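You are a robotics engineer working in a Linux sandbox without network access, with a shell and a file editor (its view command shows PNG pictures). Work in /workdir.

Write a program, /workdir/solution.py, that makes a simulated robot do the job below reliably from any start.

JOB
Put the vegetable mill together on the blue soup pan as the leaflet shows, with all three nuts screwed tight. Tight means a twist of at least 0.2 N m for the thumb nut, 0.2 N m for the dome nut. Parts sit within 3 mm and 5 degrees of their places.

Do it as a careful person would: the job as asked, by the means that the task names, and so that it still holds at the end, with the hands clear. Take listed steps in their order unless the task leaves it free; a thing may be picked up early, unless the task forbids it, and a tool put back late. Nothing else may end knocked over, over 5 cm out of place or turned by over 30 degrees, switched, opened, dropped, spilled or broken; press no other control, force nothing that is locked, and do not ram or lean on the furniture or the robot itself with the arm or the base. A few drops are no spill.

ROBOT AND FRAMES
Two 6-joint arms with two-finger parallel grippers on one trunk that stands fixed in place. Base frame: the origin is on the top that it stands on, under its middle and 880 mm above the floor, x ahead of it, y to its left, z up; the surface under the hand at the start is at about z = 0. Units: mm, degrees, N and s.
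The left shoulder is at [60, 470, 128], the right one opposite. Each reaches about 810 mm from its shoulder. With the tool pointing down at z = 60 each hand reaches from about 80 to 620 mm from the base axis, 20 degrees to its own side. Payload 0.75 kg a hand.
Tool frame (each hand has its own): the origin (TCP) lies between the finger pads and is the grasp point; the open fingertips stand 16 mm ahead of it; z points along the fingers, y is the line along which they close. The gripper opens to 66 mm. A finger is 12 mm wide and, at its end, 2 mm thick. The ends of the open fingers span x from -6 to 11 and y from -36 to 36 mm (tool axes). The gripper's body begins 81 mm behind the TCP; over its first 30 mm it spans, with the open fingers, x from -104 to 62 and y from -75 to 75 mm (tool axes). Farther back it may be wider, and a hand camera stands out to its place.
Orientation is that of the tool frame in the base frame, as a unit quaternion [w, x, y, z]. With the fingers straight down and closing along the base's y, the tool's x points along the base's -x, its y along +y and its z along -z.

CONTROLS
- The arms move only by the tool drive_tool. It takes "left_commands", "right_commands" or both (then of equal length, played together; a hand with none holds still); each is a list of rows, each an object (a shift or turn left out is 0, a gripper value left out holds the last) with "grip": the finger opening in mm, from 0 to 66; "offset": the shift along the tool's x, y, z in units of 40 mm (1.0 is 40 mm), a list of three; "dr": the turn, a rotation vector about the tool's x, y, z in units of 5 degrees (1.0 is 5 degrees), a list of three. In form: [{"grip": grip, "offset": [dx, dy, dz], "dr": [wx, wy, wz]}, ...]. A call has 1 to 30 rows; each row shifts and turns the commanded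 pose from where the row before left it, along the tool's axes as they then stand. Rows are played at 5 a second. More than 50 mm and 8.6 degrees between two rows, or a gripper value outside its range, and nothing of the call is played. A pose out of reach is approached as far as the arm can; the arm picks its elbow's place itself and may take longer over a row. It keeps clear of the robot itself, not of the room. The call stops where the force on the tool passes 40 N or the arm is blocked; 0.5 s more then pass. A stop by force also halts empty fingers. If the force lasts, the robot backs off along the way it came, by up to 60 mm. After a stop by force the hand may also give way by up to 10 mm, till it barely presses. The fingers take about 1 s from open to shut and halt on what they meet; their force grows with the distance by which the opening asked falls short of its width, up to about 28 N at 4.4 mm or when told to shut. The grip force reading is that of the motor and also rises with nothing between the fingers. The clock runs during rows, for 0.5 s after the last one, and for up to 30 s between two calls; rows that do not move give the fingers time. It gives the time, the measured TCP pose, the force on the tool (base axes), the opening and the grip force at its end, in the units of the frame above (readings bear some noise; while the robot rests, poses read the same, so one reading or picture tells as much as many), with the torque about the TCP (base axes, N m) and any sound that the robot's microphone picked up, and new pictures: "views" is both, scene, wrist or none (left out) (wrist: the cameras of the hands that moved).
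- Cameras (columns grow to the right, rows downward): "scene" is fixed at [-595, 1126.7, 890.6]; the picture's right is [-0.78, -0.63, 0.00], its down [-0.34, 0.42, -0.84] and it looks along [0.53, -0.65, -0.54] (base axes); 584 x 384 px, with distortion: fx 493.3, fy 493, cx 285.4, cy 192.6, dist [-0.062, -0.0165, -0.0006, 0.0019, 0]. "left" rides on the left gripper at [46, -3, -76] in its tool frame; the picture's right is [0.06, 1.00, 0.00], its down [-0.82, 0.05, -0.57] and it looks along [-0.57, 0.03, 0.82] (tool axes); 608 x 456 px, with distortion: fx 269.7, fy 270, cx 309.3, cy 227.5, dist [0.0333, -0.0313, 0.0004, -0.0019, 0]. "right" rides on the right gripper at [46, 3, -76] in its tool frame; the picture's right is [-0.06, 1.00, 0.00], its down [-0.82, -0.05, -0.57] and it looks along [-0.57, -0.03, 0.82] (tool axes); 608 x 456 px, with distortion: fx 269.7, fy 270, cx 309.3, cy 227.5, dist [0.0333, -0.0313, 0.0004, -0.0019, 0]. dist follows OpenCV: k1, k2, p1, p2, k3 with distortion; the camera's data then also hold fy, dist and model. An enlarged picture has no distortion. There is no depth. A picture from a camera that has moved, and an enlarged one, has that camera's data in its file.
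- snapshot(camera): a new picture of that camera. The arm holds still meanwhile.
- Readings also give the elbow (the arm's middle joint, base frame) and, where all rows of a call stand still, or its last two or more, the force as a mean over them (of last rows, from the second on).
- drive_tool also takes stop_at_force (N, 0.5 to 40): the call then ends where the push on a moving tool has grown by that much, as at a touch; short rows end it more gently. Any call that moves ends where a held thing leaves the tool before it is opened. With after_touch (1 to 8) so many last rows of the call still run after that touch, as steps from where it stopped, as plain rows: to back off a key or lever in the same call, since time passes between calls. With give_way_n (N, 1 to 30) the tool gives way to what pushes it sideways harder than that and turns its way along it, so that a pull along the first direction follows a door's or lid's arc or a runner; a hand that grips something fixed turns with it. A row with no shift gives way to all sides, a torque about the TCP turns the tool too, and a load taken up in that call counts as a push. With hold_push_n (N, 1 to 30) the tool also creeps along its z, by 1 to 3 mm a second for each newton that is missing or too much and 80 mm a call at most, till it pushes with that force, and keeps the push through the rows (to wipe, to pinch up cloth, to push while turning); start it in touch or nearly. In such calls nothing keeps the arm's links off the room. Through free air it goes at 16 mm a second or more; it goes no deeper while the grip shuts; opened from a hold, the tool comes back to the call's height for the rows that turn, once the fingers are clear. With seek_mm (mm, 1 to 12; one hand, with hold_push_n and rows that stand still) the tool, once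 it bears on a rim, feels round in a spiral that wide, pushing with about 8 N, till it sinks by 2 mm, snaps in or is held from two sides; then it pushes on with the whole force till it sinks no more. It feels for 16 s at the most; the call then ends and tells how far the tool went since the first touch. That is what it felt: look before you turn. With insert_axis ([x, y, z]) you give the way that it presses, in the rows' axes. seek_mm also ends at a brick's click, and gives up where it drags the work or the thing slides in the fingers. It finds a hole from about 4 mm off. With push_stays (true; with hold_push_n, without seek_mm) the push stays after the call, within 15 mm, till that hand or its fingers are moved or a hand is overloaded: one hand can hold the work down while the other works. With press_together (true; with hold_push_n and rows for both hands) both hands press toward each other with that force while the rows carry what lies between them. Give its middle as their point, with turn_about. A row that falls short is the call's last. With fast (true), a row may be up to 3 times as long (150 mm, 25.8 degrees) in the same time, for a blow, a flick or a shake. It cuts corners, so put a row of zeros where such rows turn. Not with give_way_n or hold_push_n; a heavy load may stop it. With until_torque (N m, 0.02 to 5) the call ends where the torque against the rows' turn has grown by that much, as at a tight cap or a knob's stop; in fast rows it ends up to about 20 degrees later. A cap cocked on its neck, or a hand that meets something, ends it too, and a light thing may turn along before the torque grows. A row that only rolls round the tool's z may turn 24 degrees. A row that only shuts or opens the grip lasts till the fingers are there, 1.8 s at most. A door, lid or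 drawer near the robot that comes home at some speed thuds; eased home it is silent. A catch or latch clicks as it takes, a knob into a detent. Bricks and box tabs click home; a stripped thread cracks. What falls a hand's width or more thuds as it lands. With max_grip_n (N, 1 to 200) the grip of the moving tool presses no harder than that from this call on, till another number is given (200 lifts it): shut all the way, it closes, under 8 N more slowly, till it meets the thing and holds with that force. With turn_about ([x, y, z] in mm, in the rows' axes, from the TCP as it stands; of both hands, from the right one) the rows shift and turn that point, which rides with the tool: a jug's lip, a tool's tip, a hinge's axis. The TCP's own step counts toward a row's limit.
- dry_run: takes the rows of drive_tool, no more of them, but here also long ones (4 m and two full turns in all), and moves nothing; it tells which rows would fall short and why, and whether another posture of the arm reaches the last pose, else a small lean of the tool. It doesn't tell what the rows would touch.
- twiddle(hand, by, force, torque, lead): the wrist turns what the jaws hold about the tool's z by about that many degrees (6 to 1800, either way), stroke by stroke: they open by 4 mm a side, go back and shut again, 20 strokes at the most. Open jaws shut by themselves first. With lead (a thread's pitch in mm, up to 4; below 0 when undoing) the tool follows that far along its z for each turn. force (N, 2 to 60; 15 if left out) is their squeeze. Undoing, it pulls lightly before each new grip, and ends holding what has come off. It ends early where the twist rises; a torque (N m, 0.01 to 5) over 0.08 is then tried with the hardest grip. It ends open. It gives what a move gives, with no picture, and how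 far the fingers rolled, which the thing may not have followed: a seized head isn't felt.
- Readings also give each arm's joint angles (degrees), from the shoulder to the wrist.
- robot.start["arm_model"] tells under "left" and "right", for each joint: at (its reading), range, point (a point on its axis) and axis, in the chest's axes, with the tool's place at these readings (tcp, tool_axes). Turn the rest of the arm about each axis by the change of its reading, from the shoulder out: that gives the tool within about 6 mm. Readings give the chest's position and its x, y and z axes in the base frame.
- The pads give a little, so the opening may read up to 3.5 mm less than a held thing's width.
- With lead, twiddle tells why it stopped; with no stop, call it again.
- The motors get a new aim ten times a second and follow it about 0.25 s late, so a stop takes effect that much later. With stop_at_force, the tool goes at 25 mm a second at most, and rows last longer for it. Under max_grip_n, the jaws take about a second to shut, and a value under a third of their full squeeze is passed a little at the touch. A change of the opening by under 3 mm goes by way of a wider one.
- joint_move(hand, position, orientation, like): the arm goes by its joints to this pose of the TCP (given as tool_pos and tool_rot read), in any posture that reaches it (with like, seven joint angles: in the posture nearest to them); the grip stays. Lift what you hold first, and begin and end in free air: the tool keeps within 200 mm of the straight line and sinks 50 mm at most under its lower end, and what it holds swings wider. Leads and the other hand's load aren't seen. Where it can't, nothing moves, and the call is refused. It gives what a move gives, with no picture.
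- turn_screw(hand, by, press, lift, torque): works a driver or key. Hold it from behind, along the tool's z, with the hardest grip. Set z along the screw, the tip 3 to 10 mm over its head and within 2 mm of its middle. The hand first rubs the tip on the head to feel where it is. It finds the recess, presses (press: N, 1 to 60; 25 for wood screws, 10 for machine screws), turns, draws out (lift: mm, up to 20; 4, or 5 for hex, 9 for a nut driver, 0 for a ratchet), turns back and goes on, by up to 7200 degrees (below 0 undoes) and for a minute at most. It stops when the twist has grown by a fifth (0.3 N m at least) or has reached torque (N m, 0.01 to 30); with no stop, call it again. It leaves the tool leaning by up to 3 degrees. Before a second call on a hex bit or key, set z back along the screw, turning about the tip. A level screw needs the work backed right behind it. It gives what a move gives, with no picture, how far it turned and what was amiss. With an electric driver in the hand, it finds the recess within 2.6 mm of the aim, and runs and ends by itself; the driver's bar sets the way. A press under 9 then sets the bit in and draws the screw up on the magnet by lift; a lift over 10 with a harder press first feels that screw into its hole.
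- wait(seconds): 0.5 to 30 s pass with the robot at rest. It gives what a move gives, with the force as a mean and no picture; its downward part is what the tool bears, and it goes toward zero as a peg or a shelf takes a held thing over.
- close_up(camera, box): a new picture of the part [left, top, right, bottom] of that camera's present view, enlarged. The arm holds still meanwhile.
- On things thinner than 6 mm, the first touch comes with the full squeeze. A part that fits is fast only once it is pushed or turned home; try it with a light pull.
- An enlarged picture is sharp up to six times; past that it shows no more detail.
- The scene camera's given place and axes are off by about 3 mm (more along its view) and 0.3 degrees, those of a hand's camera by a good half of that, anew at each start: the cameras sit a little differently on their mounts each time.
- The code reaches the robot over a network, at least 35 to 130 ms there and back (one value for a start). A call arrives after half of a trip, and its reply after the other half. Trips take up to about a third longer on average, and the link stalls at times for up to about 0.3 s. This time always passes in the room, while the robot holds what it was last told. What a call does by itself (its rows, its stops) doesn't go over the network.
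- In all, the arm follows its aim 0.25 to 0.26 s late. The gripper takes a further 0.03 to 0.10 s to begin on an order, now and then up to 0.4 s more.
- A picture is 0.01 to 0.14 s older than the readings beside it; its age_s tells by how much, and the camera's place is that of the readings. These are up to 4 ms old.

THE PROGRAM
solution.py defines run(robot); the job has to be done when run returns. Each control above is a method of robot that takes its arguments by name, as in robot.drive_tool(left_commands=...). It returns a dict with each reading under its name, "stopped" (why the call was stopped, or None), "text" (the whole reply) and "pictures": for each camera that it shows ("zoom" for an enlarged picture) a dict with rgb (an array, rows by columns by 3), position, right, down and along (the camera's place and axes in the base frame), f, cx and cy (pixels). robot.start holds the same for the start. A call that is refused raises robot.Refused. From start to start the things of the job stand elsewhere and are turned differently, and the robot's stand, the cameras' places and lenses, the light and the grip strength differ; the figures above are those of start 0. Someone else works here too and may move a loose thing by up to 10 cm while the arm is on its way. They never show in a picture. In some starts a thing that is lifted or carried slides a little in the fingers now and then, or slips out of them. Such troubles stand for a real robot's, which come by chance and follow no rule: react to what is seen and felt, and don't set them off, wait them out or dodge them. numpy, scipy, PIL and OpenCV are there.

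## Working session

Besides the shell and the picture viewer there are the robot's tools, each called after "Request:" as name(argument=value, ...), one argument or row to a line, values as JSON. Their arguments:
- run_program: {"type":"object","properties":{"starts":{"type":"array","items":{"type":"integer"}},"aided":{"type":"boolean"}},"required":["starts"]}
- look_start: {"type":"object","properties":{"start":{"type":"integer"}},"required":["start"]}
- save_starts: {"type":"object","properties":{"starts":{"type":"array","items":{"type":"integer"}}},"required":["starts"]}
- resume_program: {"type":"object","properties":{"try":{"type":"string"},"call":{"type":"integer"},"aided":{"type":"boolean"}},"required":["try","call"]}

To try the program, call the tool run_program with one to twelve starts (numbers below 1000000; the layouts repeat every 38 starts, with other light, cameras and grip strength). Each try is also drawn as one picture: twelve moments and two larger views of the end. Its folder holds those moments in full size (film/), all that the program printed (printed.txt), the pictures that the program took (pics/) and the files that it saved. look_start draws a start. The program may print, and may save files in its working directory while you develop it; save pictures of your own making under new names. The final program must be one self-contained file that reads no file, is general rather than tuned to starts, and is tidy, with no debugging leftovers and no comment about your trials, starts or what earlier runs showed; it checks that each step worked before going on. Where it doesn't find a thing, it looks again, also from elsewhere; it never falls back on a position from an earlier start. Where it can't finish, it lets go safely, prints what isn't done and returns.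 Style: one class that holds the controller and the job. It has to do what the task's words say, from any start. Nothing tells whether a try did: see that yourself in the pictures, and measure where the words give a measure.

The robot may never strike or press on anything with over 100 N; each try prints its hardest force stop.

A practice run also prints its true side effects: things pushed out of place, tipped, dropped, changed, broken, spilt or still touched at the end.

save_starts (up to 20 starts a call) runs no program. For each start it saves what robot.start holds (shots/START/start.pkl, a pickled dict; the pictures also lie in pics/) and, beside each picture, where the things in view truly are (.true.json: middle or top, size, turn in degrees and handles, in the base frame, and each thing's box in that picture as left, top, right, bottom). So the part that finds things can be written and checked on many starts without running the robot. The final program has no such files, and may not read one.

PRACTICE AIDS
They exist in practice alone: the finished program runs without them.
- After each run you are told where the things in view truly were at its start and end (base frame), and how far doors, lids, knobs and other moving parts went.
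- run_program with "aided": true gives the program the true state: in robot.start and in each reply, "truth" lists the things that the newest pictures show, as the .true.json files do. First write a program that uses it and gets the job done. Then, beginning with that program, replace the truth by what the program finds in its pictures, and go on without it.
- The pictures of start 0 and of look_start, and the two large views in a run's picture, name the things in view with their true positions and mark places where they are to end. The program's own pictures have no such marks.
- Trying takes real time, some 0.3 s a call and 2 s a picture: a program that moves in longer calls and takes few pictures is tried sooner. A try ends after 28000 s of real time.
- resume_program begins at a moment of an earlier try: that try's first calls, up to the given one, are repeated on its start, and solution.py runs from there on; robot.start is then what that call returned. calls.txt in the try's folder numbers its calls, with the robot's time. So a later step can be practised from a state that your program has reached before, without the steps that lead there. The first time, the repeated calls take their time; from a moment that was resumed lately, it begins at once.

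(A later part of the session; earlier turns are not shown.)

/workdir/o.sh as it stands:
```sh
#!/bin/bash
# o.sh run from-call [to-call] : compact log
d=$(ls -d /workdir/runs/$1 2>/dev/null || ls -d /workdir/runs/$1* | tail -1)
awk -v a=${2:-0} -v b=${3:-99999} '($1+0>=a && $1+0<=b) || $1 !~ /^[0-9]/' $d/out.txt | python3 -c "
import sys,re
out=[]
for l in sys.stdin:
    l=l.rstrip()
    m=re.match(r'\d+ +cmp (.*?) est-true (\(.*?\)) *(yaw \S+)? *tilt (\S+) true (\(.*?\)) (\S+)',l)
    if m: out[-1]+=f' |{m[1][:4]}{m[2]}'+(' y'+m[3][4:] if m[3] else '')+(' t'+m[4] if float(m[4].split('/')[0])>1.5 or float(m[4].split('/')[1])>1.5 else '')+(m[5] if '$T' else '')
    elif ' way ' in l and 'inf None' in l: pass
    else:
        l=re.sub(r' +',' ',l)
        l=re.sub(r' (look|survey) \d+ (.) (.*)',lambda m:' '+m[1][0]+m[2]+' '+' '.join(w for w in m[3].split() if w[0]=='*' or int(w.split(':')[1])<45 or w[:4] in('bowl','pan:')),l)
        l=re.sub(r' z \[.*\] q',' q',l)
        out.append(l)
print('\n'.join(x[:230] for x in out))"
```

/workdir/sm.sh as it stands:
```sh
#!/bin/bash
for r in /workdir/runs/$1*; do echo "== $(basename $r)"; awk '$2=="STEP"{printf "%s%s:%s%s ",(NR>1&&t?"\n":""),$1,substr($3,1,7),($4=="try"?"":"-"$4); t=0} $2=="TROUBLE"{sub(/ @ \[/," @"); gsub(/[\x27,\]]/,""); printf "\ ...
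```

Request:
run_program(
  starts=[87,91,94,98,100,103,105,107,108,110,111,112],
  aided=true,
)

```text
start 87: the program ran to its end; ended at 1301 s after 968 calls; force stops 0; side effects: none; picture: runs/048_start87/film.png
truly, at the start (base frame, mm): enamel soup pan middle [360.0, 220.0, 43.0], turned -90.0 degrees; mill bowl middle [348.0, 504.0, 47.0], turned -177.0 degrees; sieve disc middle [288.0, 20.0, 18.0], turned 90.0 degrees; mill paddle middle [432.0, 20.0, 62.0], turned 90.0 degrees; mill spring middle [475.0, -138.0, 29.0], turned 90.0 degrees; cross bar middle [360.0, -83.0, 25.0], turned 0.0 degrees; mill crank middle [267.0, -138.0, 34.0], turned -180.0 degrees; thumb nut middle [170.0, -53.0, 8.0], turned 157.0 degrees; thumb nut middle [75.0, -81.0, 8.0], turned -36.0 degrees; dome nut middle [193.0, 59.0, 10.0], turned -100.0 degrees; mill parts board middle [360.0, -38.0, 13.0], turned -90.0 degrees; vegetable mill leaflet middle [364.0, -396.0, 133.0], turned -86.0 degrees; switch middle [552.0, -232.0, 22.0], turned to -7.0 degrees (shut -7.0, open 7.0); reamer middle [670.0, 40.0, 171.0], turned to 0.0 degrees (shut 0.0, open 90.0); switch middle [614.0, 242.0, 20.0], turned to -7.0 degrees (shut -7.0, open 7.0); lid middle [669.0, -220.0, 120.0], turned to -0.0 degrees (shut 0.0, open 88.0)
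truly, at the end (base frame, mm): enamel soup pan middle [360.0, 220.0, 43.0], turned -90.0 degrees; mill bowl middle [402.0, 222.0, 120.0], turned 90.0 degrees; sieve disc middle [359.0, 221.0, 85.0], turned 132.0 degrees; mill paddle middle [359.0, 221.0, 131.0], turned 90.0 degrees; mill spring middle [359.0, 222.0, 126.0], turned -157.0 degrees; cross bar middle [358.0, 220.0, 151.0], turned -90.0 degrees; mill crank middle [358.0, 254.0, 183.0], turned 91.0 degrees; thumb nut middle [359.0, 113.0, 163.0], turned 125.0 degrees; thumb nut middle [357.0, 329.0, 163.0], turned -71.0 degrees; dome nut middle [359.0, 221.0, 180.0], turned 52.0 degrees; vegetable mill leaflet middle [364.0, -396.0, 133.0], turned -86.0 degrees; fourth upper bench drawer from the left middle [163.0, -401.0, -126.0], slid to 0.0 (shut 0.0, open 405.0)
truly, parts that move: switch turns from -7 (shut) to 7 (open) degrees: -7 at the start, -7 to -7 on the way, -7 at the end; reamer turns from 0 (shut) to 90 (open) degrees: 0 at the start, 0 to 0 on the way, 0 at the end; switch turns from -7 (shut) to 7 (open) degrees: -7 at the start, -7 to -7 on the way, -7 at the end; lid turns from 0 (shut) to 88 (open) degrees: -0 at the start, -0 to -0 on the way, -0 at the end; switch turns from -7 (shut) to 7 (open) degrees: -7 at the start, -7 to -7 on the way, -7 at the end; arm turns from 80 (shut) to 0 (open) degrees: 79.9 at the start, 79.9 to 79.9 on the way, 79.9 at the end; second upper bench drawer from the left slides from 0 (shut) to 405 (open) mm: 0 at the start, 0 to 0 on the way, 0 at the end; lever turns from 0 (shut) to 85 (open) degrees: 0.1 at the start, 0.1 to 0.1 on the way, 0.1 at the end
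Setback: stopped in row 1 (left hand): the held thing left the tool; the commanded pose is now the measured one.
Setback: the dome has moved.
Setback: the dome is not where it was.

start 91: the program ran to its end; ended at 1102 s after 827 calls; force stops 0; side effects: none; picture: runs/048_start91/film.png
truly, at the start (base frame, mm): enamel soup pan middle [360.0, 270.0, 43.0], turned -90.0 degrees; mill bowl middle [348.0, 550.0, 47.0], turned -178.0 degrees; sieve disc middle [165.0, 179.0, 9.0], turned 32.0 degrees; mill paddle middle [432.0, 70.0, 62.0], turned 90.0 degrees; mill spring middle [475.0, -88.0, 29.0], turned 90.0 degrees; cross bar middle [360.0, -33.0, 25.0], turned 0.0 degrees; mill crank middle [267.0, -88.0, 34.0], turned -180.0 degrees; thumb nut middle [428.0, -88.0, 17.0], turned 90.0 degrees; thumb nut middle [380.0, -88.0, 17.0], turned 90.0 degrees; dome nut middle [336.0, -88.0, 19.0], turned 90.0 degrees; mill parts board middle [360.0, 12.0, 13.0], turned -90.0 degrees; vegetable mill leaflet middle [354.0, -353.0, 133.0], turned -76.0 degrees; switch middle [552.0, -182.0, 22.0], turned to -7.0 degrees (shut -7.0, open 7.0); reamer middle [670.0, 90.0, 171.0], turned to 0.0 degrees (shut 0.0, open 90.0); lid middle [669.0, -170.0, 120.0], turned to -0.0 degrees (shut 0.0, open 88.0); citrus press middle [641.0, 90.0, 108.0], turned -90.0 degrees
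truly, at the end (base frame, mm): enamel soup pan middle [360.0, 270.0, 43.0], turned -90.0 degrees; mill bowl middle [403.0, 270.0, 120.0], turned 90.0 degrees; sieve disc middle [360.0, 269.0, 85.0], turned 83.0 degrees; mill paddle middle [360.0, 270.0, 131.0], turned 89.0 degrees; mill spring middle [359.0, 270.0, 126.0], turned -7.0 degrees; cross bar middle [360.0, 269.0, 151.0], turned -90.0 degrees; mill crank middle [359.0, 303.0, 183.0], turned 91.0 degrees; thumb nut middle [359.0, 162.0, 163.0], turned 113.0 degrees; thumb nut middle [360.0, 378.0, 163.0], turned -162.0 degrees; dome nut middle [360.0, 270.0, 180.0], turned 157.0 degrees; vegetable mill leaflet middle [354.0, -353.0, 133.0], turned -76.0 degrees
truly, parts that move: switch turns from -7 (shut) to 7 (open) degrees: -7 at the start, -7 to -7 on the way, -7 at the end; reamer turns from 0 (shut) to 90 (open) degrees: 0 at the start, 0 to 0 on the way, 0 at the end; lid turns from 0 (shut) to 88 (open) degrees: -0 at the start, -0 to -0 on the way, -0 at the end; arm turns from 80 (shut) to 0 (open) degrees: 79.9 at the start, 79.9 to 79.9 on the way, 79.9 at the end; sandwich press switch turns from -7 (shut) to 7 (open) degrees: -7 at the start, -7 to -7 on the way, -7 at the end; lever turns from 0 (shut) to 85 (open) degrees: 0.1 at the start, 0.1 to 0.1 on the way, 0.1 at the end; sandwich press plate turns from 0 (shut) to 100 (open) degrees: -0 at the start, -0 to -0 on the way, -0 at the end
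Setback: the bar does not go home.

start 94: the program ran to its end; ended at 1299 s after 979 calls; force stops 0; side effects: none; picture: runs/048_start94/film.png
truly, at the start (base frame, mm): enamel soup pan middle [331.0, 241.0, 43.0], turned -90.0 degrees; mill bowl middle [366.0, 533.0, 47.0], turned -1.0 degrees; sieve disc middle [132.0, 130.0, 9.0], turned -171.0 degrees; mill paddle middle [432.0, 20.0, 62.0], turned 90.0 degrees; mill spring middle [475.0, -138.0, 29.0], turned 90.0 degrees; cross bar middle [360.0, -83.0, 25.0], turned 0.0 degrees; mill crank middle [267.0, -138.0, 34.0], turned -180.0 degrees; thumb nut middle [388.0, -154.0, 17.0], turned -178.0 degrees; thumb nut middle [157.0, -82.0, 8.0], turned -107.0 degrees; dome nut middle [84.0, -66.0, 10.0], turned -166.0 degrees; mill parts board middle [360.0, -38.0, 13.0], turned -90.0 degrees; switch middle [552.0, -232.0, 22.0], turned to -7.0 degrees (shut -7.0, open 7.0); reamer middle [670.0, 40.0, 171.0], turned to 0.0 degrees (shut 0.0, open 90.0); vegetable mill leaflet middle [354.0, -420.0, 133.0], turned -93.0 degrees; lid middle [669.0, -220.0, 120.0], turned to -0.0 degrees (shut 0.0, open 88.0); citrus press middle [641.0, 40.0, 108.0], turned -90.0 degrees
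truly, at the end (base frame, mm): enamel soup pan middle [332.0, 241.0, 43.0], turned -90.0 degrees; mill bowl middle [375.0, 242.0, 120.0], turned 90.0 degrees; sieve disc middle [331.0, 242.0, 85.0], turned -142.0 degrees; mill paddle middle [331.0, 242.0, 131.0], turned 89.0 degrees; mill spring middle [332.0, 243.0, 126.0], turned 67.0 degrees; cross bar middle [331.0, 242.0, 151.0], turned -90.0 degrees; mill crank middle [331.0, 276.0, 183.0], turned 90.0 degrees; thumb nut middle [331.0, 350.0, 163.0], turned 90.0 degrees; thumb nut middle [331.0, 134.0, 163.0], turned -140.0 degrees; dome nut middle [331.0, 243.0, 179.0], turned -37.0 degrees; vegetable mill leaflet middle [354.0, -420.0, 133.0], turned -93.0 degrees; fourth upper bench drawer from the left middle [163.0, -401.0, -126.0], slid to 0.0 (shut 0.0, open 405.0)
truly, parts that move: switch turns from -7 (shut) to 7 (open) degrees: -7 at the start, -7 to -7 on the way, -7 at the end; reamer turns from 0 (shut) to 90 (open) degrees: 0 at the start, 0 to 0 on the way, 0 at the end; lid turns from 0 (shut) to 88 (open) degrees: -0 at the start, -0 to -0 on the way, -0 at the end; switch turns from -7 (shut) to 7 (open) degrees: -7 at the start, -7 to -7 on the way, -7 at the end; switch turns from -7 (shut) to 7 (open) degrees: -7 at the start, -7 to -7 on the way, -7 at the end; lever turns from 0 (shut) to 85 (open) degrees: 0.1 at the start, 0.1 to 0.1 on the way, 0.1 at the end; sandwich press switch turns from -7 (shut) to 7 (open) degrees: -7 at the start, -7 to -7 on the way, -7 at the end; second upper bench drawer from the left slides from 0 (shut) to 405 (open) mm: 0 at the start, 0 to 0 on the way, 0 at the end
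Setback: the nut 2 does not go home.

start 98: the program ran to its end; ended at 931 s after 699 calls; force stops 0; side effects: none; picture: runs/048_start98/film.png
truly, at the start (base frame, mm): enamel soup pan middle [285.0, 240.0, 43.0], turned 29.0 degrees; mill bowl middle [353.0, 567.0, 47.0], turned -107.0 degrees; sieve disc middle [288.0, 20.0, 18.0], turned 90.0 degrees; mill paddle middle [432.0, 20.0, 62.0], turned 90.0 degrees; mill spring middle [475.0, -138.0, 29.0], turned 90.0 degrees; cross bar middle [360.0, -83.0, 25.0], turned 0.0 degrees; mill crank middle [121.0, -70.0, 25.0], turned -165.0 degrees; thumb nut middle [401.0, -141.0, 17.0], turned -51.0 degrees; thumb nut middle [351.0, -125.0, 17.0], turned -11.0 degrees; dome nut middle [303.0, -137.0, 19.0], turned 30.0 degrees; mill parts board middle [360.0, -38.0, 13.0], turned -90.0 degrees; vegetable mill leaflet middle [336.0, -403.0, 133.0], turned -98.0 degrees; switch middle [552.0, -232.0, 22.0], turned to -7.0 degrees (shut -7.0, open 7.0); switch middle [614.0, 242.0, 20.0], turned to -7.0 degrees (shut -7.0, open 7.0); reamer middle [670.0, 40.0, 171.0], turned to 0.0 degrees (shut 0.0, open 90.0); third upper bench drawer from the left middle [163.0, 33.0, -126.0], slid to 0.0 (shut 0.0, open 405.0)
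truly, at the end (base frame, mm): enamel soup pan middle [285.0, 240.0, 43.0], turned 28.0 degrees; mill bowl middle [267.0, 279.0, 120.0], turned -153.0 degrees; mill paddle middle [287.0, 241.0, 131.0], turned -93.0 degrees; cross bar middle [287.0, 241.0, 151.0], turned 27.0 degrees; mill crank middle [286.0, 205.0, 180.0], turned -93.0 degrees; thumb nut middle [190.0, 191.0, 163.0], turned 179.0 degrees; dome nut middle [328.0, -177.0, 10.0], turned -81.0 degrees; mill parts board middle [359.0, -38.0, 13.0], turned -90.0 degrees; third upper bench drawer from the left middle [163.0, 33.0, -126.0], slid to 0.0 (shut 0.0, open 405.0); vegetable mill leaflet middle [336.0, -403.0, 133.0], turned -98.0 degrees; switch middle [552.0, -232.0, 22.0], turned to -7.0 degrees (shut -7.0, open 7.0); fourth upper bench drawer from the left middle [163.0, -401.0, -126.0], slid to 0.0 (shut 0.0, open 405.0); third lower bench drawer from the left middle [162.0, 33.0, -261.0], slid to -0.0 (shut 0.0, open 405.0); egg cooker middle [664.0, -220.0, 37.0], turned -90.0 degrees; lid middle [669.0, -220.0, 120.0], turned to -0.0 degrees (shut 0.0, open 88.0); citrus press middle [641.0, 40.0, 108.0], turned -90.0 degrees
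truly, parts that move: switch turns from -7 (shut) to 7 (open) degrees: -7 at the start, -7 to -7 on the way, -7 at the end; switch turns from -7 (shut) to 7 (open) degrees: -7 at the start, -7 to -7 on the way, -7 at the end; reamer turns from 0 (shut) to 90 (open) degrees: 0 at the start, 0 to 0 on the way, 0 at the end; third upper bench drawer from the left slides from 0 (shut) to 405 (open) mm: 0 at the start, 0 to 0 on the way, 0 at the end; switch turns from -7 (shut) to 7 (open) degrees: -7 at the start, -7 to -7 on the way, -7 at the end; lid turns from 0 (shut) to 88 (open) degrees: -0 at the start, -0 to -0 on the way, -0 at the end; fourth upper bench drawer from the left slides from 0 (shut) to 405 (open) mm: 0 at the start, 0 to 0 on the way, 0 at the end; lever turns from 0 (shut) to 85 (open) degrees: 0.1 at the start, 0.1 to 0.1 on the way, 0.1 at the end
Setback: the fingers missed the bar.
Setback: the nut 1 is not where it was.
Setback: the fingers missed the dome.
Setback: the dome has moved.
Setback: no hand can move the dome.
Setback: no hand can move the dome.
Setback: no hand can move the dome.
Setback: no hand can move the dome.

start 100: the program ran to its end; ended at 1306 s after 1032 calls; force stops 0; side effects: none; picture: runs/048_start100/film.png
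truly, at the start (base frame, mm): enamel soup pan middle [360.0, 220.0, 43.0], turned -90.0 degrees; mill bowl middle [335.0, 509.0, 47.0], turned 175.0 degrees; sieve disc middle [288.0, 20.0, 18.0], turned 90.0 degrees; mill paddle middle [432.0, 20.0, 62.0], turned 90.0 degrees; mill spring middle [475.0, -138.0, 29.0], turned 90.0 degrees; cross bar middle [360.0, -83.0, 25.0], turned 0.0 degrees; mill crank middle [134.0, -63.0, 25.0], turned 142.0 degrees; thumb nut middle [317.0, -145.0, 17.0], turned 30.0 degrees; thumb nut middle [369.0, -135.0, 17.0], turned -66.0 degrees; dome nut middle [219.0, 122.0, 10.0], turned 13.0 degrees; mill parts board middle [360.0, -38.0, 13.0], turned -90.0 degrees; switch middle [552.0, -232.0, 22.0], turned to -7.0 degrees (shut -7.0, open 7.0); vegetable mill leaflet middle [358.0, -400.0, 133.0], turned -87.0 degrees; reamer middle [670.0, 40.0, 171.0], turned to 0.0 degrees (shut 0.0, open 90.0); lid middle [669.0, -220.0, 120.0], turned to -0.0 degrees (shut 0.0, open 88.0); citrus press middle [641.0, 40.0, 108.0], turned -90.0 degrees
truly, at the end (base frame, mm): enamel soup pan middle [360.0, 219.0, 43.0], turned -90.0 degrees; mill bowl middle [404.0, 220.0, 120.0], turned 90.0 degrees; sieve disc middle [360.0, 220.0, 85.0], turned 117.0 degrees; mill paddle middle [360.0, 221.0, 131.0], turned 89.0 degrees; mill spring middle [360.0, 221.0, 126.0], turned 139.0 degrees; cross bar middle [360.0, 220.0, 151.0], turned 90.0 degrees; mill crank middle [359.0, 254.0, 183.0], turned 91.0 degrees; thumb nut middle [361.0, 328.0, 163.0], turned -55.0 degrees; thumb nut middle [359.0, 112.0, 163.0], turned -72.0 degrees; dome nut middle [360.0, 221.0, 180.0], turned -127.0 degrees; vegetable mill leaflet middle [358.0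, -400.0, 133.0], turned -87.0 degrees; fourth upper bench drawer from the left middle [163.0, -401.0, -126.0], slid to 0.0 (shut 0.0, open 405.0)
truly, parts that move: switch turns from -7 (shut) to 7 (open) degrees: -7 at the start, -7 to -7 on the way, -7 at the end; reamer turns from 0 (shut) to 90 (open) degrees: 0 at the start, 0 to 0 on the way, 0 at the end; lid turns from 0 (shut) to 88 (open) degrees: -0 at the start, -0 to -0 on the way, -0 at the end; switch turns from -7 (shut) to 7 (open) degrees: -7 at the start, -7 to -7 on the way, -7 at the end; switch turns from -7 (shut) to 7 (open) degrees: -7 at the start, -7 to -7 on the way, -7 at the end; arm turns from 80 (shut) to 0 (open) degrees: 79.9 at the start, 79.9 to 79.9 on the way, 79.9 at the end; sandwich press switch turns from -7 (shut) to 7 (open) degrees: -7 at the start, -7 to -7 on the way, -7 at the end; lever turns from 0 (shut) to 85 (open) degrees: 0.1 at the start, 0.1 to 0.1 on the way, 0.1 at the end
Setback: the nut 1 does not go home.
Setback: the nut 2 is not where it was.
Setback: the fingers missed the nut 2.
Setback: the nut 2 does not go home.
Setback: the dome does not go home.

start 103: the program ran to its end; ended at 1831 s after 1340 calls; force stops 0; side effects: none; picture: runs/048_start103/film.png
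truly, at the start (base frame, mm): enamel soup pan middle [345.0, 199.0, 43.0], turned -89.0 degrees; mill bowl middle [364.0, 485.0, 47.0], turned -86.0 degrees; sieve disc middle [288.0, -30.0, 18.0], turned 90.0 degrees; mill paddle middle [432.0, -30.0, 62.0], turned 90.0 degrees; mill spring middle [475.0, -188.0, 29.0], turned 90.0 degrees; cross bar middle [360.0, -133.0, 25.0], turned 0.0 degrees; mill crank middle [267.0, -188.0, 34.0], turned -180.0 degrees; thumb nut middle [428.0, -188.0, 17.0], turned 90.0 degrees; thumb nut middle [380.0, -188.0, 17.0], turned 90.0 degrees; dome nut middle [92.0, -38.0, 10.0], turned 21.0 degrees; mill parts board middle [360.0, -88.0, 13.0], turned -90.0 degrees; vegetable mill leaflet middle [350.0, -457.0, 133.0], turned -94.0 degrees; switch middle [552.0, -282.0, 22.0], turned to -7.0 degrees (shut -7.0, open 7.0); reamer middle [670.0, -10.0, 171.0], turned to 0.0 degrees (shut 0.0, open 90.0); lid middle [669.0, -270.0, 120.0], turned to -0.0 degrees (shut 0.0, open 88.0); citrus press middle [641.0, -10.0, 108.0], turned -90.0 degrees
truly, at the end (base frame, mm): enamel soup pan middle [349.0, 197.0, 43.0], turned -94.0 degrees; mill bowl middle [304.0, 201.0, 120.0], turned -94.0 degrees; sieve disc middle [347.0, 199.0, 85.0], turned 107.0 degrees; mill paddle middle [348.0, 198.0, 131.0], turned -90.0 degrees; mill spring middle [349.0, 198.0, 126.0], turned 24.0 degrees; cross bar middle [348.0, 198.0, 151.0], turned 86.0 degrees; mill crank middle [348.0, 164.0, 182.0], turned -91.0 degrees; thumb nut middle [341.0, 90.0, 163.0], turned 90.0 degrees; thumb nut middle [354.0, 306.0, 163.0], turned 43.0 degrees; dome nut middle [348.0, 197.0, 180.0], turned -18.0 degrees; vegetable mill leaflet middle [350.0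, -457.0, 133.0], turned -94.0 degrees
truly, parts that move: switch turns from -7 (shut) to 7 (open) degrees: -7 at the start, -7 to -7 on the way, -7 at the end; reamer turns from 0 (shut) to 90 (open) degrees: 0 at the start, 0 to 0 on the way, 0 at the end; lid turns from 0 (shut) to 88 (open) degrees: -0 at the start, -0 to -0 on the way, -0 at the end; arm turns from 80 (shut) to 0 (open) degrees: 79.9 at the start, 79.9 to 79.9 on the way, 79.9 at the end; lever turns from 0 (shut) to 85 (open) degrees: 0.1 at the start, 0.1 to 0.1 on the way, 0.1 at the end; sandwich press switch turns from -7 (shut) to 7 (open) degrees: -7 at the start, -7 to -7 on the way, -7 at the end; third upper bench drawer from the left slides from 0 (shut) to 405 (open) mm: 0 at the start, 0 to 0 on the way, 0 at the end; second upper bench drawer from the left slides from 0 (shut) to 405 (open) mm: 0 at the start, 0 to 0 on the way, 0 at the end
Setback: the dome does not go home.
Setback: the crank does not turn.

start 105: the program ran to its end; ended at 1381 s after 1007 calls; force stops 0; side effects: none; picture: runs/048_start105/film.png
truly, at the start (base frame, mm): enamel soup pan middle [291.0, 174.0, 43.0], turned -1.0 degrees; mill bowl middle [301.0, 457.0, 47.0], turned -14.0 degrees; sieve disc middle [233.0, -41.0, 18.0], turned -179.0 degrees; mill paddle middle [382.0, -30.0, 62.0], turned 90.0 degrees; mill spring middle [425.0, -188.0, 29.0], turned 90.0 degrees; cross bar middle [310.0, -133.0, 25.0], turned 0.0 degrees; mill crank middle [217.0, -188.0, 34.0], turned -180.0 degrees; thumb nut middle [378.0, -188.0, 17.0], turned 90.0 degrees; thumb nut middle [330.0, -188.0, 17.0], turned 90.0 degrees; dome nut middle [10.0, -112.0, 10.0], turned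 18.0 degrees; mill parts board middle [310.0, -88.0, 13.0], turned -90.0 degrees; vegetable mill leaflet middle [289.0, -455.0, 133.0], turned -96.0 degrees; switch middle [502.0, -282.0, 22.0], turned to -7.0 degrees (shut -7.0, open 7.0); lid middle [619.0, -270.0, 120.0], turned to -0.0 degrees (shut 0.0, open 88.0); reamer middle [620.0, -10.0, 171.0], turned to 0.0 degrees (shut 0.0, open 90.0); egg cooker middle [614.0, -270.0, 37.0], turned -90.0 degrees
truly, at the end (base frame, mm): enamel soup pan middle [291.0, 174.0, 43.0], turned -1.0 degrees; mill bowl middle [291.0, 217.0, 120.0], turned 179.0 degrees; sieve disc middle [291.0, 174.0, 85.0], turned -153.0 degrees; mill paddle middle [289.0, 173.0, 131.0], turned 178.0 degrees; mill spring middle [289.0, 172.0, 126.0], turned -157.0 degrees; cross bar middle [290.0, 172.0, 151.0], turned 179.0 degrees; mill crank middle [255.0, 171.0, 182.0], turned -179.0 degrees; thumb nut middle [182.0, 175.0, 163.0], turned 47.0 degrees; thumb nut middle [398.0, 171.0, 163.0], turned 106.0 degrees; dome nut middle [288.0, 172.0, 180.0], turned -32.0 degrees; vegetable mill leaflet middle [289.0, -455.0, 133.0], turned -96.0 degrees; lever middle [361.0, 770.0, 189.0], turned to 0.1 degrees (shut 0.0, open 85.0)
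truly, parts that move: switch turns from -7 (shut) to 7 (open) degrees: -7 at the start, -7 to -7 on the way, -7 at the end; lid turns from 0 (shut) to 88 (open) degrees: -0 at the start, -0 to -0 on the way, -0 at the end; reamer turns from 0 (shut) to 90 (open) degrees: 0 at the start, 0 to 0 on the way, 0 at the end; arm turns from 80 (shut) to 0 (open) degrees: 79.9 at the start, 79.9 to 79.9 on the way, 79.9 at the end; lever turns from 0 (shut) to 85 (open) degrees: 0.1 at the start, 0.1 to 0.1 on the way, 0.1 at the end; sandwich press switch turns from -7 (shut) to 7 (open) degrees: -7 at the start, -7 to -7 on the way, -7 at the end; second upper bench drawer from the left slides from 0 (shut) to 405 (open) mm: 0 at the start, 0 to 0 on the way, 0 at the end; switch turns from -7 (shut) to 7 (open) degrees: -7 at the start, -7 to -7 on the way, -7 at the end
Setback: the nut 2 is not where it was.

start 107: the program ran to its end; ended at 1152 s after 884 calls; force stops 0; side effects: none; picture: runs/048_start107/film.png
truly, at the start (base frame, mm): enamel soup pan middle [360.0, 220.0, 43.0], turned -90.0 degrees; mill bowl middle [376.0, 493.0, 47.0], turned 89.0 degrees; sieve disc middle [288.0, 20.0, 18.0], turned 90.0 degrees; mill paddle middle [432.0, 20.0, 62.0], turned 90.0 degrees; mill spring middle [475.0, -138.0, 29.0], turned 90.0 degrees; cross bar middle [360.0, -83.0, 25.0], turned 0.0 degrees; mill crank middle [180.0, 153.0, 25.0], turned 31.0 degrees; thumb nut middle [271.0, -135.0, 17.0], turned -109.0 degrees; thumb nut middle [380.0, -138.0, 17.0], turned 90.0 degrees; dome nut middle [88.0, -9.0, 10.0], turned -133.0 degrees; mill parts board middle [360.0, -38.0, 13.0], turned -90.0 degrees; switch middle [552.0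, -232.0, 22.0], turned to -7.0 degrees (shut -7.0, open 7.0); vegetable mill leaflet middle [329.0, -408.0, 133.0], turned -100.0 degrees; lid middle [669.0, -220.0, 120.0], turned to -0.0 degrees (shut 0.0, open 88.0); reamer middle [670.0, 40.0, 171.0], turned to 0.0 degrees (shut 0.0, open 90.0); switch middle [614.0, 242.0, 20.0], turned to -7.0 degrees (shut -7.0, open 7.0)
truly, at the end (base frame, mm): enamel soup pan middle [359.0, 221.0, 43.0], turned -90.0 degrees; mill bowl middle [403.0, 223.0, 120.0], turned 91.0 degrees; sieve disc middle [360.0, 221.0, 85.0], turned 116.0 degrees; mill paddle middle [359.0, 222.0, 131.0], turned 91.0 degrees; mill spring middle [359.0, 222.0, 126.0], turned 113.0 degrees; cross bar middle [360.0, 221.0, 151.0], turned -89.0 degrees; mill crank middle [358.0, 255.0, 182.0], turned 91.0 degrees; thumb nut middle [358.0, 330.0, 163.0], turned -66.0 degrees; thumb nut middle [361.0, 114.0, 163.0], turned 27.0 degrees; dome nut middle [359.0, 223.0, 180.0], turned 9.0 degrees; vegetable mill leaflet middle [329.0, -408.0, 133.0], turned -100.0 degrees
truly, parts that move: switch turns from -7 (shut) to 7 (open) degrees: -7 at the start, -7 to -7 on the way, -7 at the end; lid turns from 0 (shut) to 88 (open) degrees: -0 at the start, -0 to -0 on the way, -0 at the end; reamer turns from 0 (shut) to 90 (open) degrees: 0 at the start, 0 to 0 on the way, 0 at the end; switch turns from -7 (shut) to 7 (open) degrees: -7 at the start, -7 to -7 on the way, -7 at the end; switch turns from -7 (shut) to 7 (open) degrees: -7 at the start, -7 to -7 on the way, -7 at the end; arm turns from 80 (shut) to 0 (open) degrees: 79.9 at the start, 79.9 to 79.9 on the way, 79.9 at the end; lever turns from 0 (shut) to 85 (open) degrees: 0.1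 at the start, 0.1 to 0.1 on the way, 0.1 at the end; sandwich press switch turns from -7 (shut) to 7 (open) degrees: -7 at the start, -7 to -7 on the way, -7 at the end

start 108: the program ran to its end; ended at 1829 s after 1424 calls; force stops 0; side effects: none; picture: runs/048_start108/film.png
truly, at the start (base frame, mm): enamel soup pan middle [360.0, 120.0, 43.0], turned -90.0 degrees; mill bowl middle [342.0, 439.0, 47.0], turned -2.0 degrees; sieve disc middle [288.0, -80.0, 18.0], turned 90.0 degrees; mill paddle middle [432.0, -80.0, 62.0], turned 90.0 degrees; mill spring middle [475.0, -238.0, 29.0], turned 90.0 degrees; cross bar middle [360.0, -183.0, 25.0], turned 0.0 degrees; mill crank middle [79.0, -117.0, 25.0], turned -17.0 degrees; thumb nut middle [167.0, -83.0, 8.0], turned 64.0 degrees; thumb nut middle [380.0, -238.0, 17.0], turned 90.0 degrees; dome nut middle [166.0, 11.0, 10.0], turned -138.0 degrees; mill parts board middle [360.0, -138.0, 13.0], turned -90.0 degrees; switch middle [614.0, 142.0, 20.0], turned to -7.0 degrees (shut -7.0, open 7.0); reamer middle [670.0, -60.0, 171.0], turned to 0.0 degrees (shut 0.0, open 90.0); citrus press middle [641.0, -60.0, 108.0], turned -90.0 degrees; vegetable mill leaflet middle [314.0, -508.0, 133.0], turned -93.0 degrees; raclette pan middle [644.0, 214.0, 47.0], turned -90.0 degrees
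truly, at the end (base frame, mm): enamel soup pan middle [347.0, 152.0, 43.0], turned -89.0 degrees; mill bowl middle [304.0, 152.0, 120.0], turned -89.0 degrees; sieve disc middle [347.0, 154.0, 85.0], turned 122.0 degrees; mill paddle middle [347.0, 153.0, 131.0], turned -90.0 degrees; mill spring middle [347.0, 152.0, 126.0], turned 136.0 degrees; cross bar middle [347.0, 153.0, 151.0], turned -89.0 degrees; mill crank middle [349.0, 119.0, 182.0], turned -88.0 degrees; thumb nut middle [346.0, 261.0, 163.0], turned 23.0 degrees; thumb nut middle [350.0, 45.0, 163.0], turned 155.0 degrees; dome nut middle [347.0, 152.0, 180.0], turned -85.0 degrees; vegetable mill leaflet middle [314.0, -508.0, 133.0], turned -93.0 degrees
truly, parts that move: switch turns from -7 (shut) to 7 (open) degrees: -7 at the start, -7 to -7 on the way, -7 at the end; reamer turns from 0 (shut) to 90 (open) degrees: 0 at the start, 0 to 0 on the way, 0 at the end; switch turns from -7 (shut) to 7 (open) degrees: -7 at the start, -7 to -7 on the way, -7 at the end; switch turns from -7 (shut) to 7 (open) degrees: -7 at the start, -7 to -7 on the way, -7 at the end; lid turns from 0 (shut) to 88 (open) degrees: -0 at the start, -0 to -0 on the way, -0 at the end; third upper bench drawer from the left slides from 0 (shut) to 405 (open) mm: 0 at the start, 0 to 0 on the way, 0 at the end; second upper bench drawer from the left slides from 0 (shut) to 405 (open) mm: 0 at the start, 0 to 0 on the way, 0 at the end; lever turns from 0 (shut) to 85 (open) degrees: 0.1 at the start, 0.1 to 0.1 on the way, 0.1 at the end
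Setback: the nut 1 is not where it was.
Setback: the nut 2 does not go home.
Setback: the crank does not turn.
Setback: the crank does not turn.

start 110: the program ran to its end; ended at 1526 s after 1113 calls; force stops 0; side effects: none; picture: runs/048_start110/film.png
truly, at the start (base frame, mm): enamel soup pan middle [360.0, 170.0, 43.0], turned -90.0 degrees; mill bowl middle [351.0, 453.0, 47.0], turned 178.0 degrees; sieve disc middle [288.0, -30.0, 18.0], turned 90.0 degrees; mill paddle middle [432.0, -30.0, 62.0], turned 90.0 degrees; mill spring middle [475.0, -188.0, 29.0], turned 90.0 degrees; cross bar middle [360.0, -133.0, 25.0], turned 0.0 degrees; mill crank middle [267.0, -188.0, 34.0], turned -180.0 degrees; thumb nut middle [428.0, -188.0, 17.0], turned 90.0 degrees; thumb nut middle [189.0, -107.0, 8.0], turned 40.0 degrees; dome nut middle [174.0, 51.0, 10.0], turned 121.0 degrees; mill parts board middle [360.0, -88.0, 13.0], turned -90.0 degrees; switch middle [614.0, 192.0, 20.0], turned to -7.0 degrees (shut -7.0, open 7.0); reamer middle [670.0, -10.0, 171.0], turned to 0.0 degrees (shut 0.0, open 90.0); citrus press middle [641.0, -10.0, 108.0], turned -90.0 degrees; vegetable mill leaflet middle [331.0, -445.0, 133.0], turned -89.0 degrees; raclette pan middle [644.0, 264.0, 47.0], turned -90.0 degrees
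truly, at the end (base frame, mm): enamel soup pan middle [359.0, 172.0, 43.0], turned -89.0 degrees; mill bowl middle [403.0, 173.0, 120.0], turned 91.0 degrees; sieve disc middle [358.0, 173.0, 85.0], turned 116.0 degrees; mill paddle middle [359.0, 174.0, 131.0], turned 90.0 degrees; mill spring middle [359.0, 174.0, 126.0], turned -142.0 degrees; cross bar middle [359.0, 173.0, 151.0], turned 91.0 degrees; mill crank middle [359.0, 207.0, 183.0], turned 90.0 degrees; thumb nut middle [357.0, 281.0, 163.0], turned 1.0 degrees; thumb nut middle [361.0, 65.0, 163.0], turned 65.0 degrees; dome nut middle [359.0, 174.0, 179.0], turned -178.0 degrees; vegetable mill leaflet middle [331.0, -445.0, 133.0], turned -89.0 degrees
truly, parts that move: switch turns from -7 (shut) to 7 (open) degrees: -7 at the start, -7 to -7 on the way, -7 at the end; reamer turns from 0 (shut) to 90 (open) degrees: 0 at the start, 0 to 0 on the way, 0 at the end; switch turns from -7 (shut) to 7 (open) degrees: -7 at the start, -7 to -7 on the way, -7 at the end; switch turns from -7 (shut) to 7 (open) degrees: -7 at the start, -7 to -7 on the way, -7 at the end; arm turns from 80 (shut) to 0 (open) degrees: 79.9 at the start, 79.9 to 79.9 on the way, 79.9 at the end; lid turns from 0 (shut) to 88 (open) degrees: -0 at the start, -0 to -0 on the way, -0 at the end; sandwich press switch turns from -7 (shut) to 7 (open) degrees: -7 at the start, -7 to -7 on the way, -7 at the end; lever turns from 0 (shut) to 85 (open) degrees: 0.1 at the start, 0.1 to 0.1 on the way, 0.1 at the end
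Setback: the bar is not where it was.
Setback: the nut 2 does not go down.

start 111: the program ran to its end; ended at 1227 s after 980 calls; force stops 0; side effects: none; picture: runs/048_start111/film.png
truly, at the start (base frame, mm): enamel soup pan middle [360.0, 220.0, 43.0], turned -90.0 degrees; mill bowl middle [371.0, 518.0, 47.0], turned -173.0 degrees; sieve disc middle [288.0, 20.0, 18.0], turned 90.0 degrees; mill paddle middle [432.0, 20.0, 62.0], turned 90.0 degrees; mill spring middle [475.0, -138.0, 29.0], turned 90.0 degrees; cross bar middle [360.0, -83.0, 25.0], turned 0.0 degrees; mill crank middle [267.0, -138.0, 34.0], turned -180.0 degrees; thumb nut middle [428.0, -138.0, 17.0], turned 90.0 degrees; thumb nut middle [156.0, -18.0, 8.0], turned 41.0 degrees; dome nut middle [95.0, -20.0, 10.0], turned 126.0 degrees; mill parts board middle [360.0, -38.0, 13.0], turned -90.0 degrees; vegetable mill leaflet middle [365.0, -419.0, 133.0], turned -89.0 degrees; switch middle [552.0, -232.0, 22.0], turned to -7.0 degrees (shut -7.0, open 7.0); switch middle [614.0, 242.0, 20.0], turned to -7.0 degrees (shut -7.0, open 7.0); reamer middle [670.0, 40.0, 171.0], turned to 0.0 degrees (shut 0.0, open 90.0); lid middle [669.0, -220.0, 120.0], turned to -0.0 degrees (shut 0.0, open 88.0)
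truly, at the end (base frame, mm): enamel soup pan middle [360.0, 221.0, 43.0], turned -90.0 degrees; mill bowl middle [403.0, 221.0, 120.0], turned 90.0 degrees; sieve disc middle [359.0, 221.0, 85.0], turned 114.0 degrees; mill paddle middle [359.0, 221.0, 131.0], turned 91.0 degrees; mill spring middle [359.0, 221.0, 126.0], turned 87.0 degrees; cross bar middle [359.0, 221.0, 151.0], turned -90.0 degrees; mill crank middle [357.0, 254.0, 183.0], turned 92.0 degrees; thumb nut middle [358.0, 329.0, 163.0], turned 137.0 degrees; thumb nut middle [359.0, 113.0, 163.0], turned 4.0 degrees; dome nut middle [359.0, 221.0, 179.0], turned -71.0 degrees; vegetable mill leaflet middle [365.0, -419.0, 133.0], turned -89.0 degrees; fourth upper bench drawer from the left middle [163.0, -401.0, -126.0], slid to 0.0 (shut 0.0, open 405.0)
truly, parts that move: switch turns from -7 (shut) to 7 (open) degrees: -7 at the start, -7 to -7 on the way, -7 at the end; switch turns from -7 (shut) to 7 (open) degrees: -7 at the start, -7 to -7 on the way, -7 at the end; reamer turns from 0 (shut) to 90 (open) degrees: 0 at the start, 0 to 0 on the way, 0 at the end; lid turns from 0 (shut) to 88 (open) degrees: -0 at the start, -0 to -0 on the way, -0 at the end; switch turns from -7 (shut) to 7 (open) degrees: -7 at the start, -7 to -7 on the way, -7 at the end; arm turns from 80 (shut) to 0 (open) degrees: 79.9 at the start, 79.9 to 79.9 on the way, 79.9 at the end; second upper bench drawer from the left slides from 0 (shut) to 405 (open) mm: 0 at the start, 0 to 0 on the way, 0 at the end; sandwich press switch turns from -7 (shut) to 7 (open) degrees: -7 at the start, -7 to -7 on the way, -7 at the end
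Setback: the nut 2 does not go home.
Setback: the dome does not go home.

start 112: the program ran to its end; ended at 1147 s after 893 calls; force stops 0; side effects: none; picture: runs/048_start112/film.png
truly, at the start (base frame, mm): enamel soup pan middle [388.0, 234.0, 43.0], turned 177.0 degrees; mill bowl middle [299.0, 510.0, 47.0], turned -170.0 degrees; sieve disc middle [288.0, 20.0, 18.0], turned 90.0 degrees; mill paddle middle [432.0, 20.0, 62.0], turned 90.0 degrees; mill spring middle [475.0, -138.0, 29.0], turned 90.0 degrees; cross bar middle [360.0, -83.0, 25.0], turned 0.0 degrees; mill crank middle [267.0, -138.0, 34.0], turned -180.0 degrees; thumb nut middle [98.0, 11.0, 8.0], turned 36.0 degrees; thumb nut middle [380.0, -138.0, 17.0], turned 90.0 degrees; dome nut middle [184.0, 121.0, 10.0], turned -50.0 degrees; mill parts board middle [360.0, -38.0, 13.0], turned -90.0 degrees; vegetable mill leaflet middle [329.0, -400.0, 133.0], turned -90.0 degrees; switch middle [552.0, -232.0, 22.0], turned to -7.0 degrees (shut -7.0, open 7.0); lid middle [669.0, -220.0, 120.0], turned to -0.0 degrees (shut 0.0, open 88.0); reamer middle [670.0, 40.0, 171.0], turned to 0.0 degrees (shut 0.0, open 90.0); switch middle [614.0, 242.0, 20.0], turned to -7.0 degrees (shut -7.0, open 7.0)
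truly, at the end (base frame, mm): enamel soup pan middle [385.0, 235.0, 43.0], turned 177.0 degrees; mill bowl middle [387.0, 278.0, 120.0], turned 177.0 degrees; sieve disc middle [385.0, 234.0, 85.0], turned 118.0 degrees; mill paddle middle [384.0, 234.0, 131.0], turned 178.0 degrees; mill spring middle [383.0, 234.0, 126.0], turned 62.0 degrees; cross bar middle [384.0, 234.0, 151.0], turned -3.0 degrees; mill crank middle [350.0, 234.0, 182.0], turned 179.0 degrees; thumb nut middle [276.0, 241.0, 163.0], turned -28.0 degrees; thumb nut middle [492.0, 228.0, 163.0], turned 121.0 degrees; dome nut middle [383.0, 234.0, 180.0], turned -122.0 degrees; vegetable mill leaflet middle [329.0, -400.0, 133.0], turned -90.0 degrees
truly, parts that move: switch turns from -7 (shut) to 7 (open) degrees: -7 at the start, -7 to -7 on the way, -7 at the end; lid turns from 0 (shut) to 88 (open) degrees: -0 at the start, -0 to -0 on the way, -0 at the end; reamer turns from 0 (shut) to 90 (open) degrees: 0 at the start, 0 to 0 on the way, 0 at the end; switch turns from -7 (shut) to 7 (open) degrees: -7 at the start, -7 to -7 on the way, -7 at the end; switch turns from -7 (shut) to 7 (open) degrees: -7 at the start, -7 to -7 on the way, -7 at the end; arm turns from 80 (shut) to 0 (open) degrees: 79.9 at the start, 79.9 to 79.9 on the way, 79.9 at the end; lever turns from 0 (shut) to 85 (open) degrees: 0.1 at the start, 0.1 to 0.1 on the way, 0.1 at the end; sandwich press switch turns from -7 (shut) to 7 (open) degrees: -7 at the start, -7 to -7 on the way, -7 at the end
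```

```bash
cd /workdir; ./sm.sh 048 | cut -c1-200 | grep -v "^$" | grep "==\|TROUBLE\|END" | cut -c1-150; ./o.sh 048_start98 640 700 | cut -c1-200 | grep -v " way " | head -60
```

```text
== 048_start100
   345 TROUBLE the nut 1 does not go home @fasten install place
   456 TROUBLE the nut 2 is not where it was @fasten install pick pick reach expect
   473 TROUBLE the fingers missed the nut 2 @fasten install pick pick close_on close_on
   506 TROUBLE the nut 2 does not go home @fasten install place
   684 TROUBLE the dome does not go home @fasten install place
1032 END clock 1306 cpu 110 
== 048_start103
   715 TROUBLE the dome does not go home @fasten install place
   1021 TROUBLE the crank does not turn @fasten hold_crank spin
1340 END clock 1831 cpu 190 
== 048_start105
   518 TROUBLE the nut 2 is not where it was @fasten install pick pick reach expect
1007 END clock 1380 cpu 111 
== 048_start107
884 END clock 1152 cpu 88 
== 048_start108
   340 TROUBLE the nut 1 is not where it was @fasten install pick pick reach expect
   501 TROUBLE the nut 2 does not go home @fasten install place
   928 TROUBLE the crank does not turn @fasten hold_crank spin
   1202 TROUBLE the crank does not turn @fasten hold_crank spin
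1424 END clock 1829 cpu 173 
== 048_start110
   279 TROUBLE the bar is not where it was @install pick pick reach expect
   573 TROUBLE the nut 2 does not go down @fasten screw
1113 END clock 1526 cpu 111 
== 048_start111
   463 TROUBLE the nut 2 does not go home @fasten install place
   684 TROUBLE the dome does not go home @fasten install place
980 END clock 1227 cpu 112 
== 048_start112
893 END clock 1147 cpu 84 
== 048_start87
   589 TROUBLE stopped in row 1 (left hand): the held thing left the tool; the commanded pose is now the measured one @fit_crank install place travel 
   666 TROUBLE the dome has moved @fasten install pick pick reach
   670 TROUBLE the dome is not where it was @fasten install pick pick reach expect
968 END clock 1301 cpu 106 
== 048_start91
   225 TROUBLE the bar does not go home @install place
827 END clock 1102 cpu 81 
== 048_start94
   471 TROUBLE the nut 2 does not go home @fasten install place
979 END clock 1299 cpu 107 
== 048_start98
   270 TROUBLE the fingers missed the bar @install pick pick close_on close_on
   395 TROUBLE the nut 1 is not where it was @fasten install pick pick reach expect
   693 TROUBLE the fingers missed the dome @fasten install pick pick close_on close_on
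   699 TROUBLE the dome has moved @fasten install pick pick reach
   699 TROUBLE no hand can move the dome @fasten install next_move
   699 TROUBLE no hand can move the dome @fasten install next_move
   699 TROUBLE no hand can move the dome @fasten install next_move
   699 TROUBLE no hand can move the dome @fasten install next_move
   699 TROUBLE no hand can move the dome @fasten install next_move
699 END clock 930 cpu 86 
641 ll *cran:78 |cran(-1.4 0.7 0.0) y1
643 ll *cran:72 |cran(-1.4 0.7 0.0) y1
650 settle 6 (0.3 0.3 -1.6 -0.0 0.1 0.3)
651 closed crank 19.8
653 ll *cran:73 |cran(1.1 0.9 -0.3) y-1 t1.7/1
653 INHAND crank (-2.1 -0.0 3.3 -0.6 1.3 -0.2)
653 route l (286 224 225) q (-48 -5 96 0 87 -139) 0.0s
655 ll bowl:85 *cran:72 *padd:95 |cran(0.3 0.9 1.2) y-0 t1.6/2 |padd(-0.4 0.8 -0.1) y-0
656 settle 1 (0.0 1.8 0.2 -0.0 -0.4 0.8)
658 ll bowl:90 *cran:77 *padd:96
658 ll *cran:82 *padd:0 |cran(-0.9 1.8 0.7) y0 t2.1/0 |padd(-0.3 0.9 -0.1) y-0
662 settle 4 (0.4 0.0 1.2 -0.2 0.0 0.2)
674 SINK (-0.7 -0.7 0.3 -0.1 -0.1 -0.0) 18.1/3 15.1/2 12.0/3 9.1/3 7.3/4 4.5/3 1.9/0 0.5/6 0.3/8
675 ll bowl:94 *cran:70 nut2:0 |cran(-0.2 1.1 0.3) y-1 t2.4/2
679 ll bowl:88 *cran:78 |cran(-0.9 3.6 10.2) y1 t5.2/7
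679 seated crank True (-0.0 -0.5 0.8 1.0 4.0 1.4)
679 STEP fasten dome try 0 clock 906 cpu 81
680 route l (287 -111 76) q (-71 39 66 8 45 -18) 0.2s
682 ll *dome:73 boar:0 |dome(-0.3 0.1 0.2)
684 ll *dome:74 |dome(-0.3 0.1 0.2)
686 ll *dome:75 |dome(-0.3 0.1 0.2)
692 settle 5 (0.6 0.4 1.2 0.1 -0.1 0.2)
693 closed dome 0.0
693 TROUBLE the fingers missed the dome @ ['fasten', 'install', 'pick', 'pick', 'close_on', 'close_on']
695 STEP fasten dome try 1 clock 928 cpu 82
696 route l (281 -115 76) q (-74 42 61 18 51 -41) 0.0s
699 ll *dome:118
699 ll *dome:85 |dome(-1.7 0.5 0.5)
699 TROUBLE the dome has moved @ ['fasten', 'install', 'pick', 'pick', 'reach']
699 STEP fasten dome try 2 clock 930 cpu 83
699 TROUBLE no hand can move the dome @ ['fasten', 'install', 'next_move']
699 STEP fasten dome try 3 clock 930 cpu 84
699 TROUBLE no hand can move the dome @ ['fasten', 'install', 'next_move']
699 STEP fasten dome try 4 clock 930 cpu 84
699 TROUBLE no hand can move the dome @ ['fasten', 'install', 'next_move']
699 STEP fasten dome try 5 clock 930 cpu 85
699 TROUBLE no hand can move the dome @ ['fasten', 'install', 'next_move']
699 STEP fasten dome try 6 clock 930 cpu 85
699 TROUBLE no hand can move the dome @ ['fasten', 'install', 'next_move']
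699 END clock 930 cpu 86
 bowl (-1.8 -0.3 0.3 0.0 -0.0 -1.4)
 disc (0.9 1.8 -0.2 -0.2 -0.3 -0.1)
 paddle (0.5 0.6 -0.4 -0.9 1.5 -0.7)
 spring (1.3 -0.2 0.1 -0.8 -0.6 -7.2)
 bar (0.5 0.2 -0.1 -1.8 -0.3 0.1)
 nut 1 (-0.4 0.1 -0.1 -0.7 1.1 0.2)
 nut 2 (-0.2 0.2 -0.4 0.9 0.3 1.4)
 crank (-0.0 -0.5 0.8 1.0 4.0 1.4)
```

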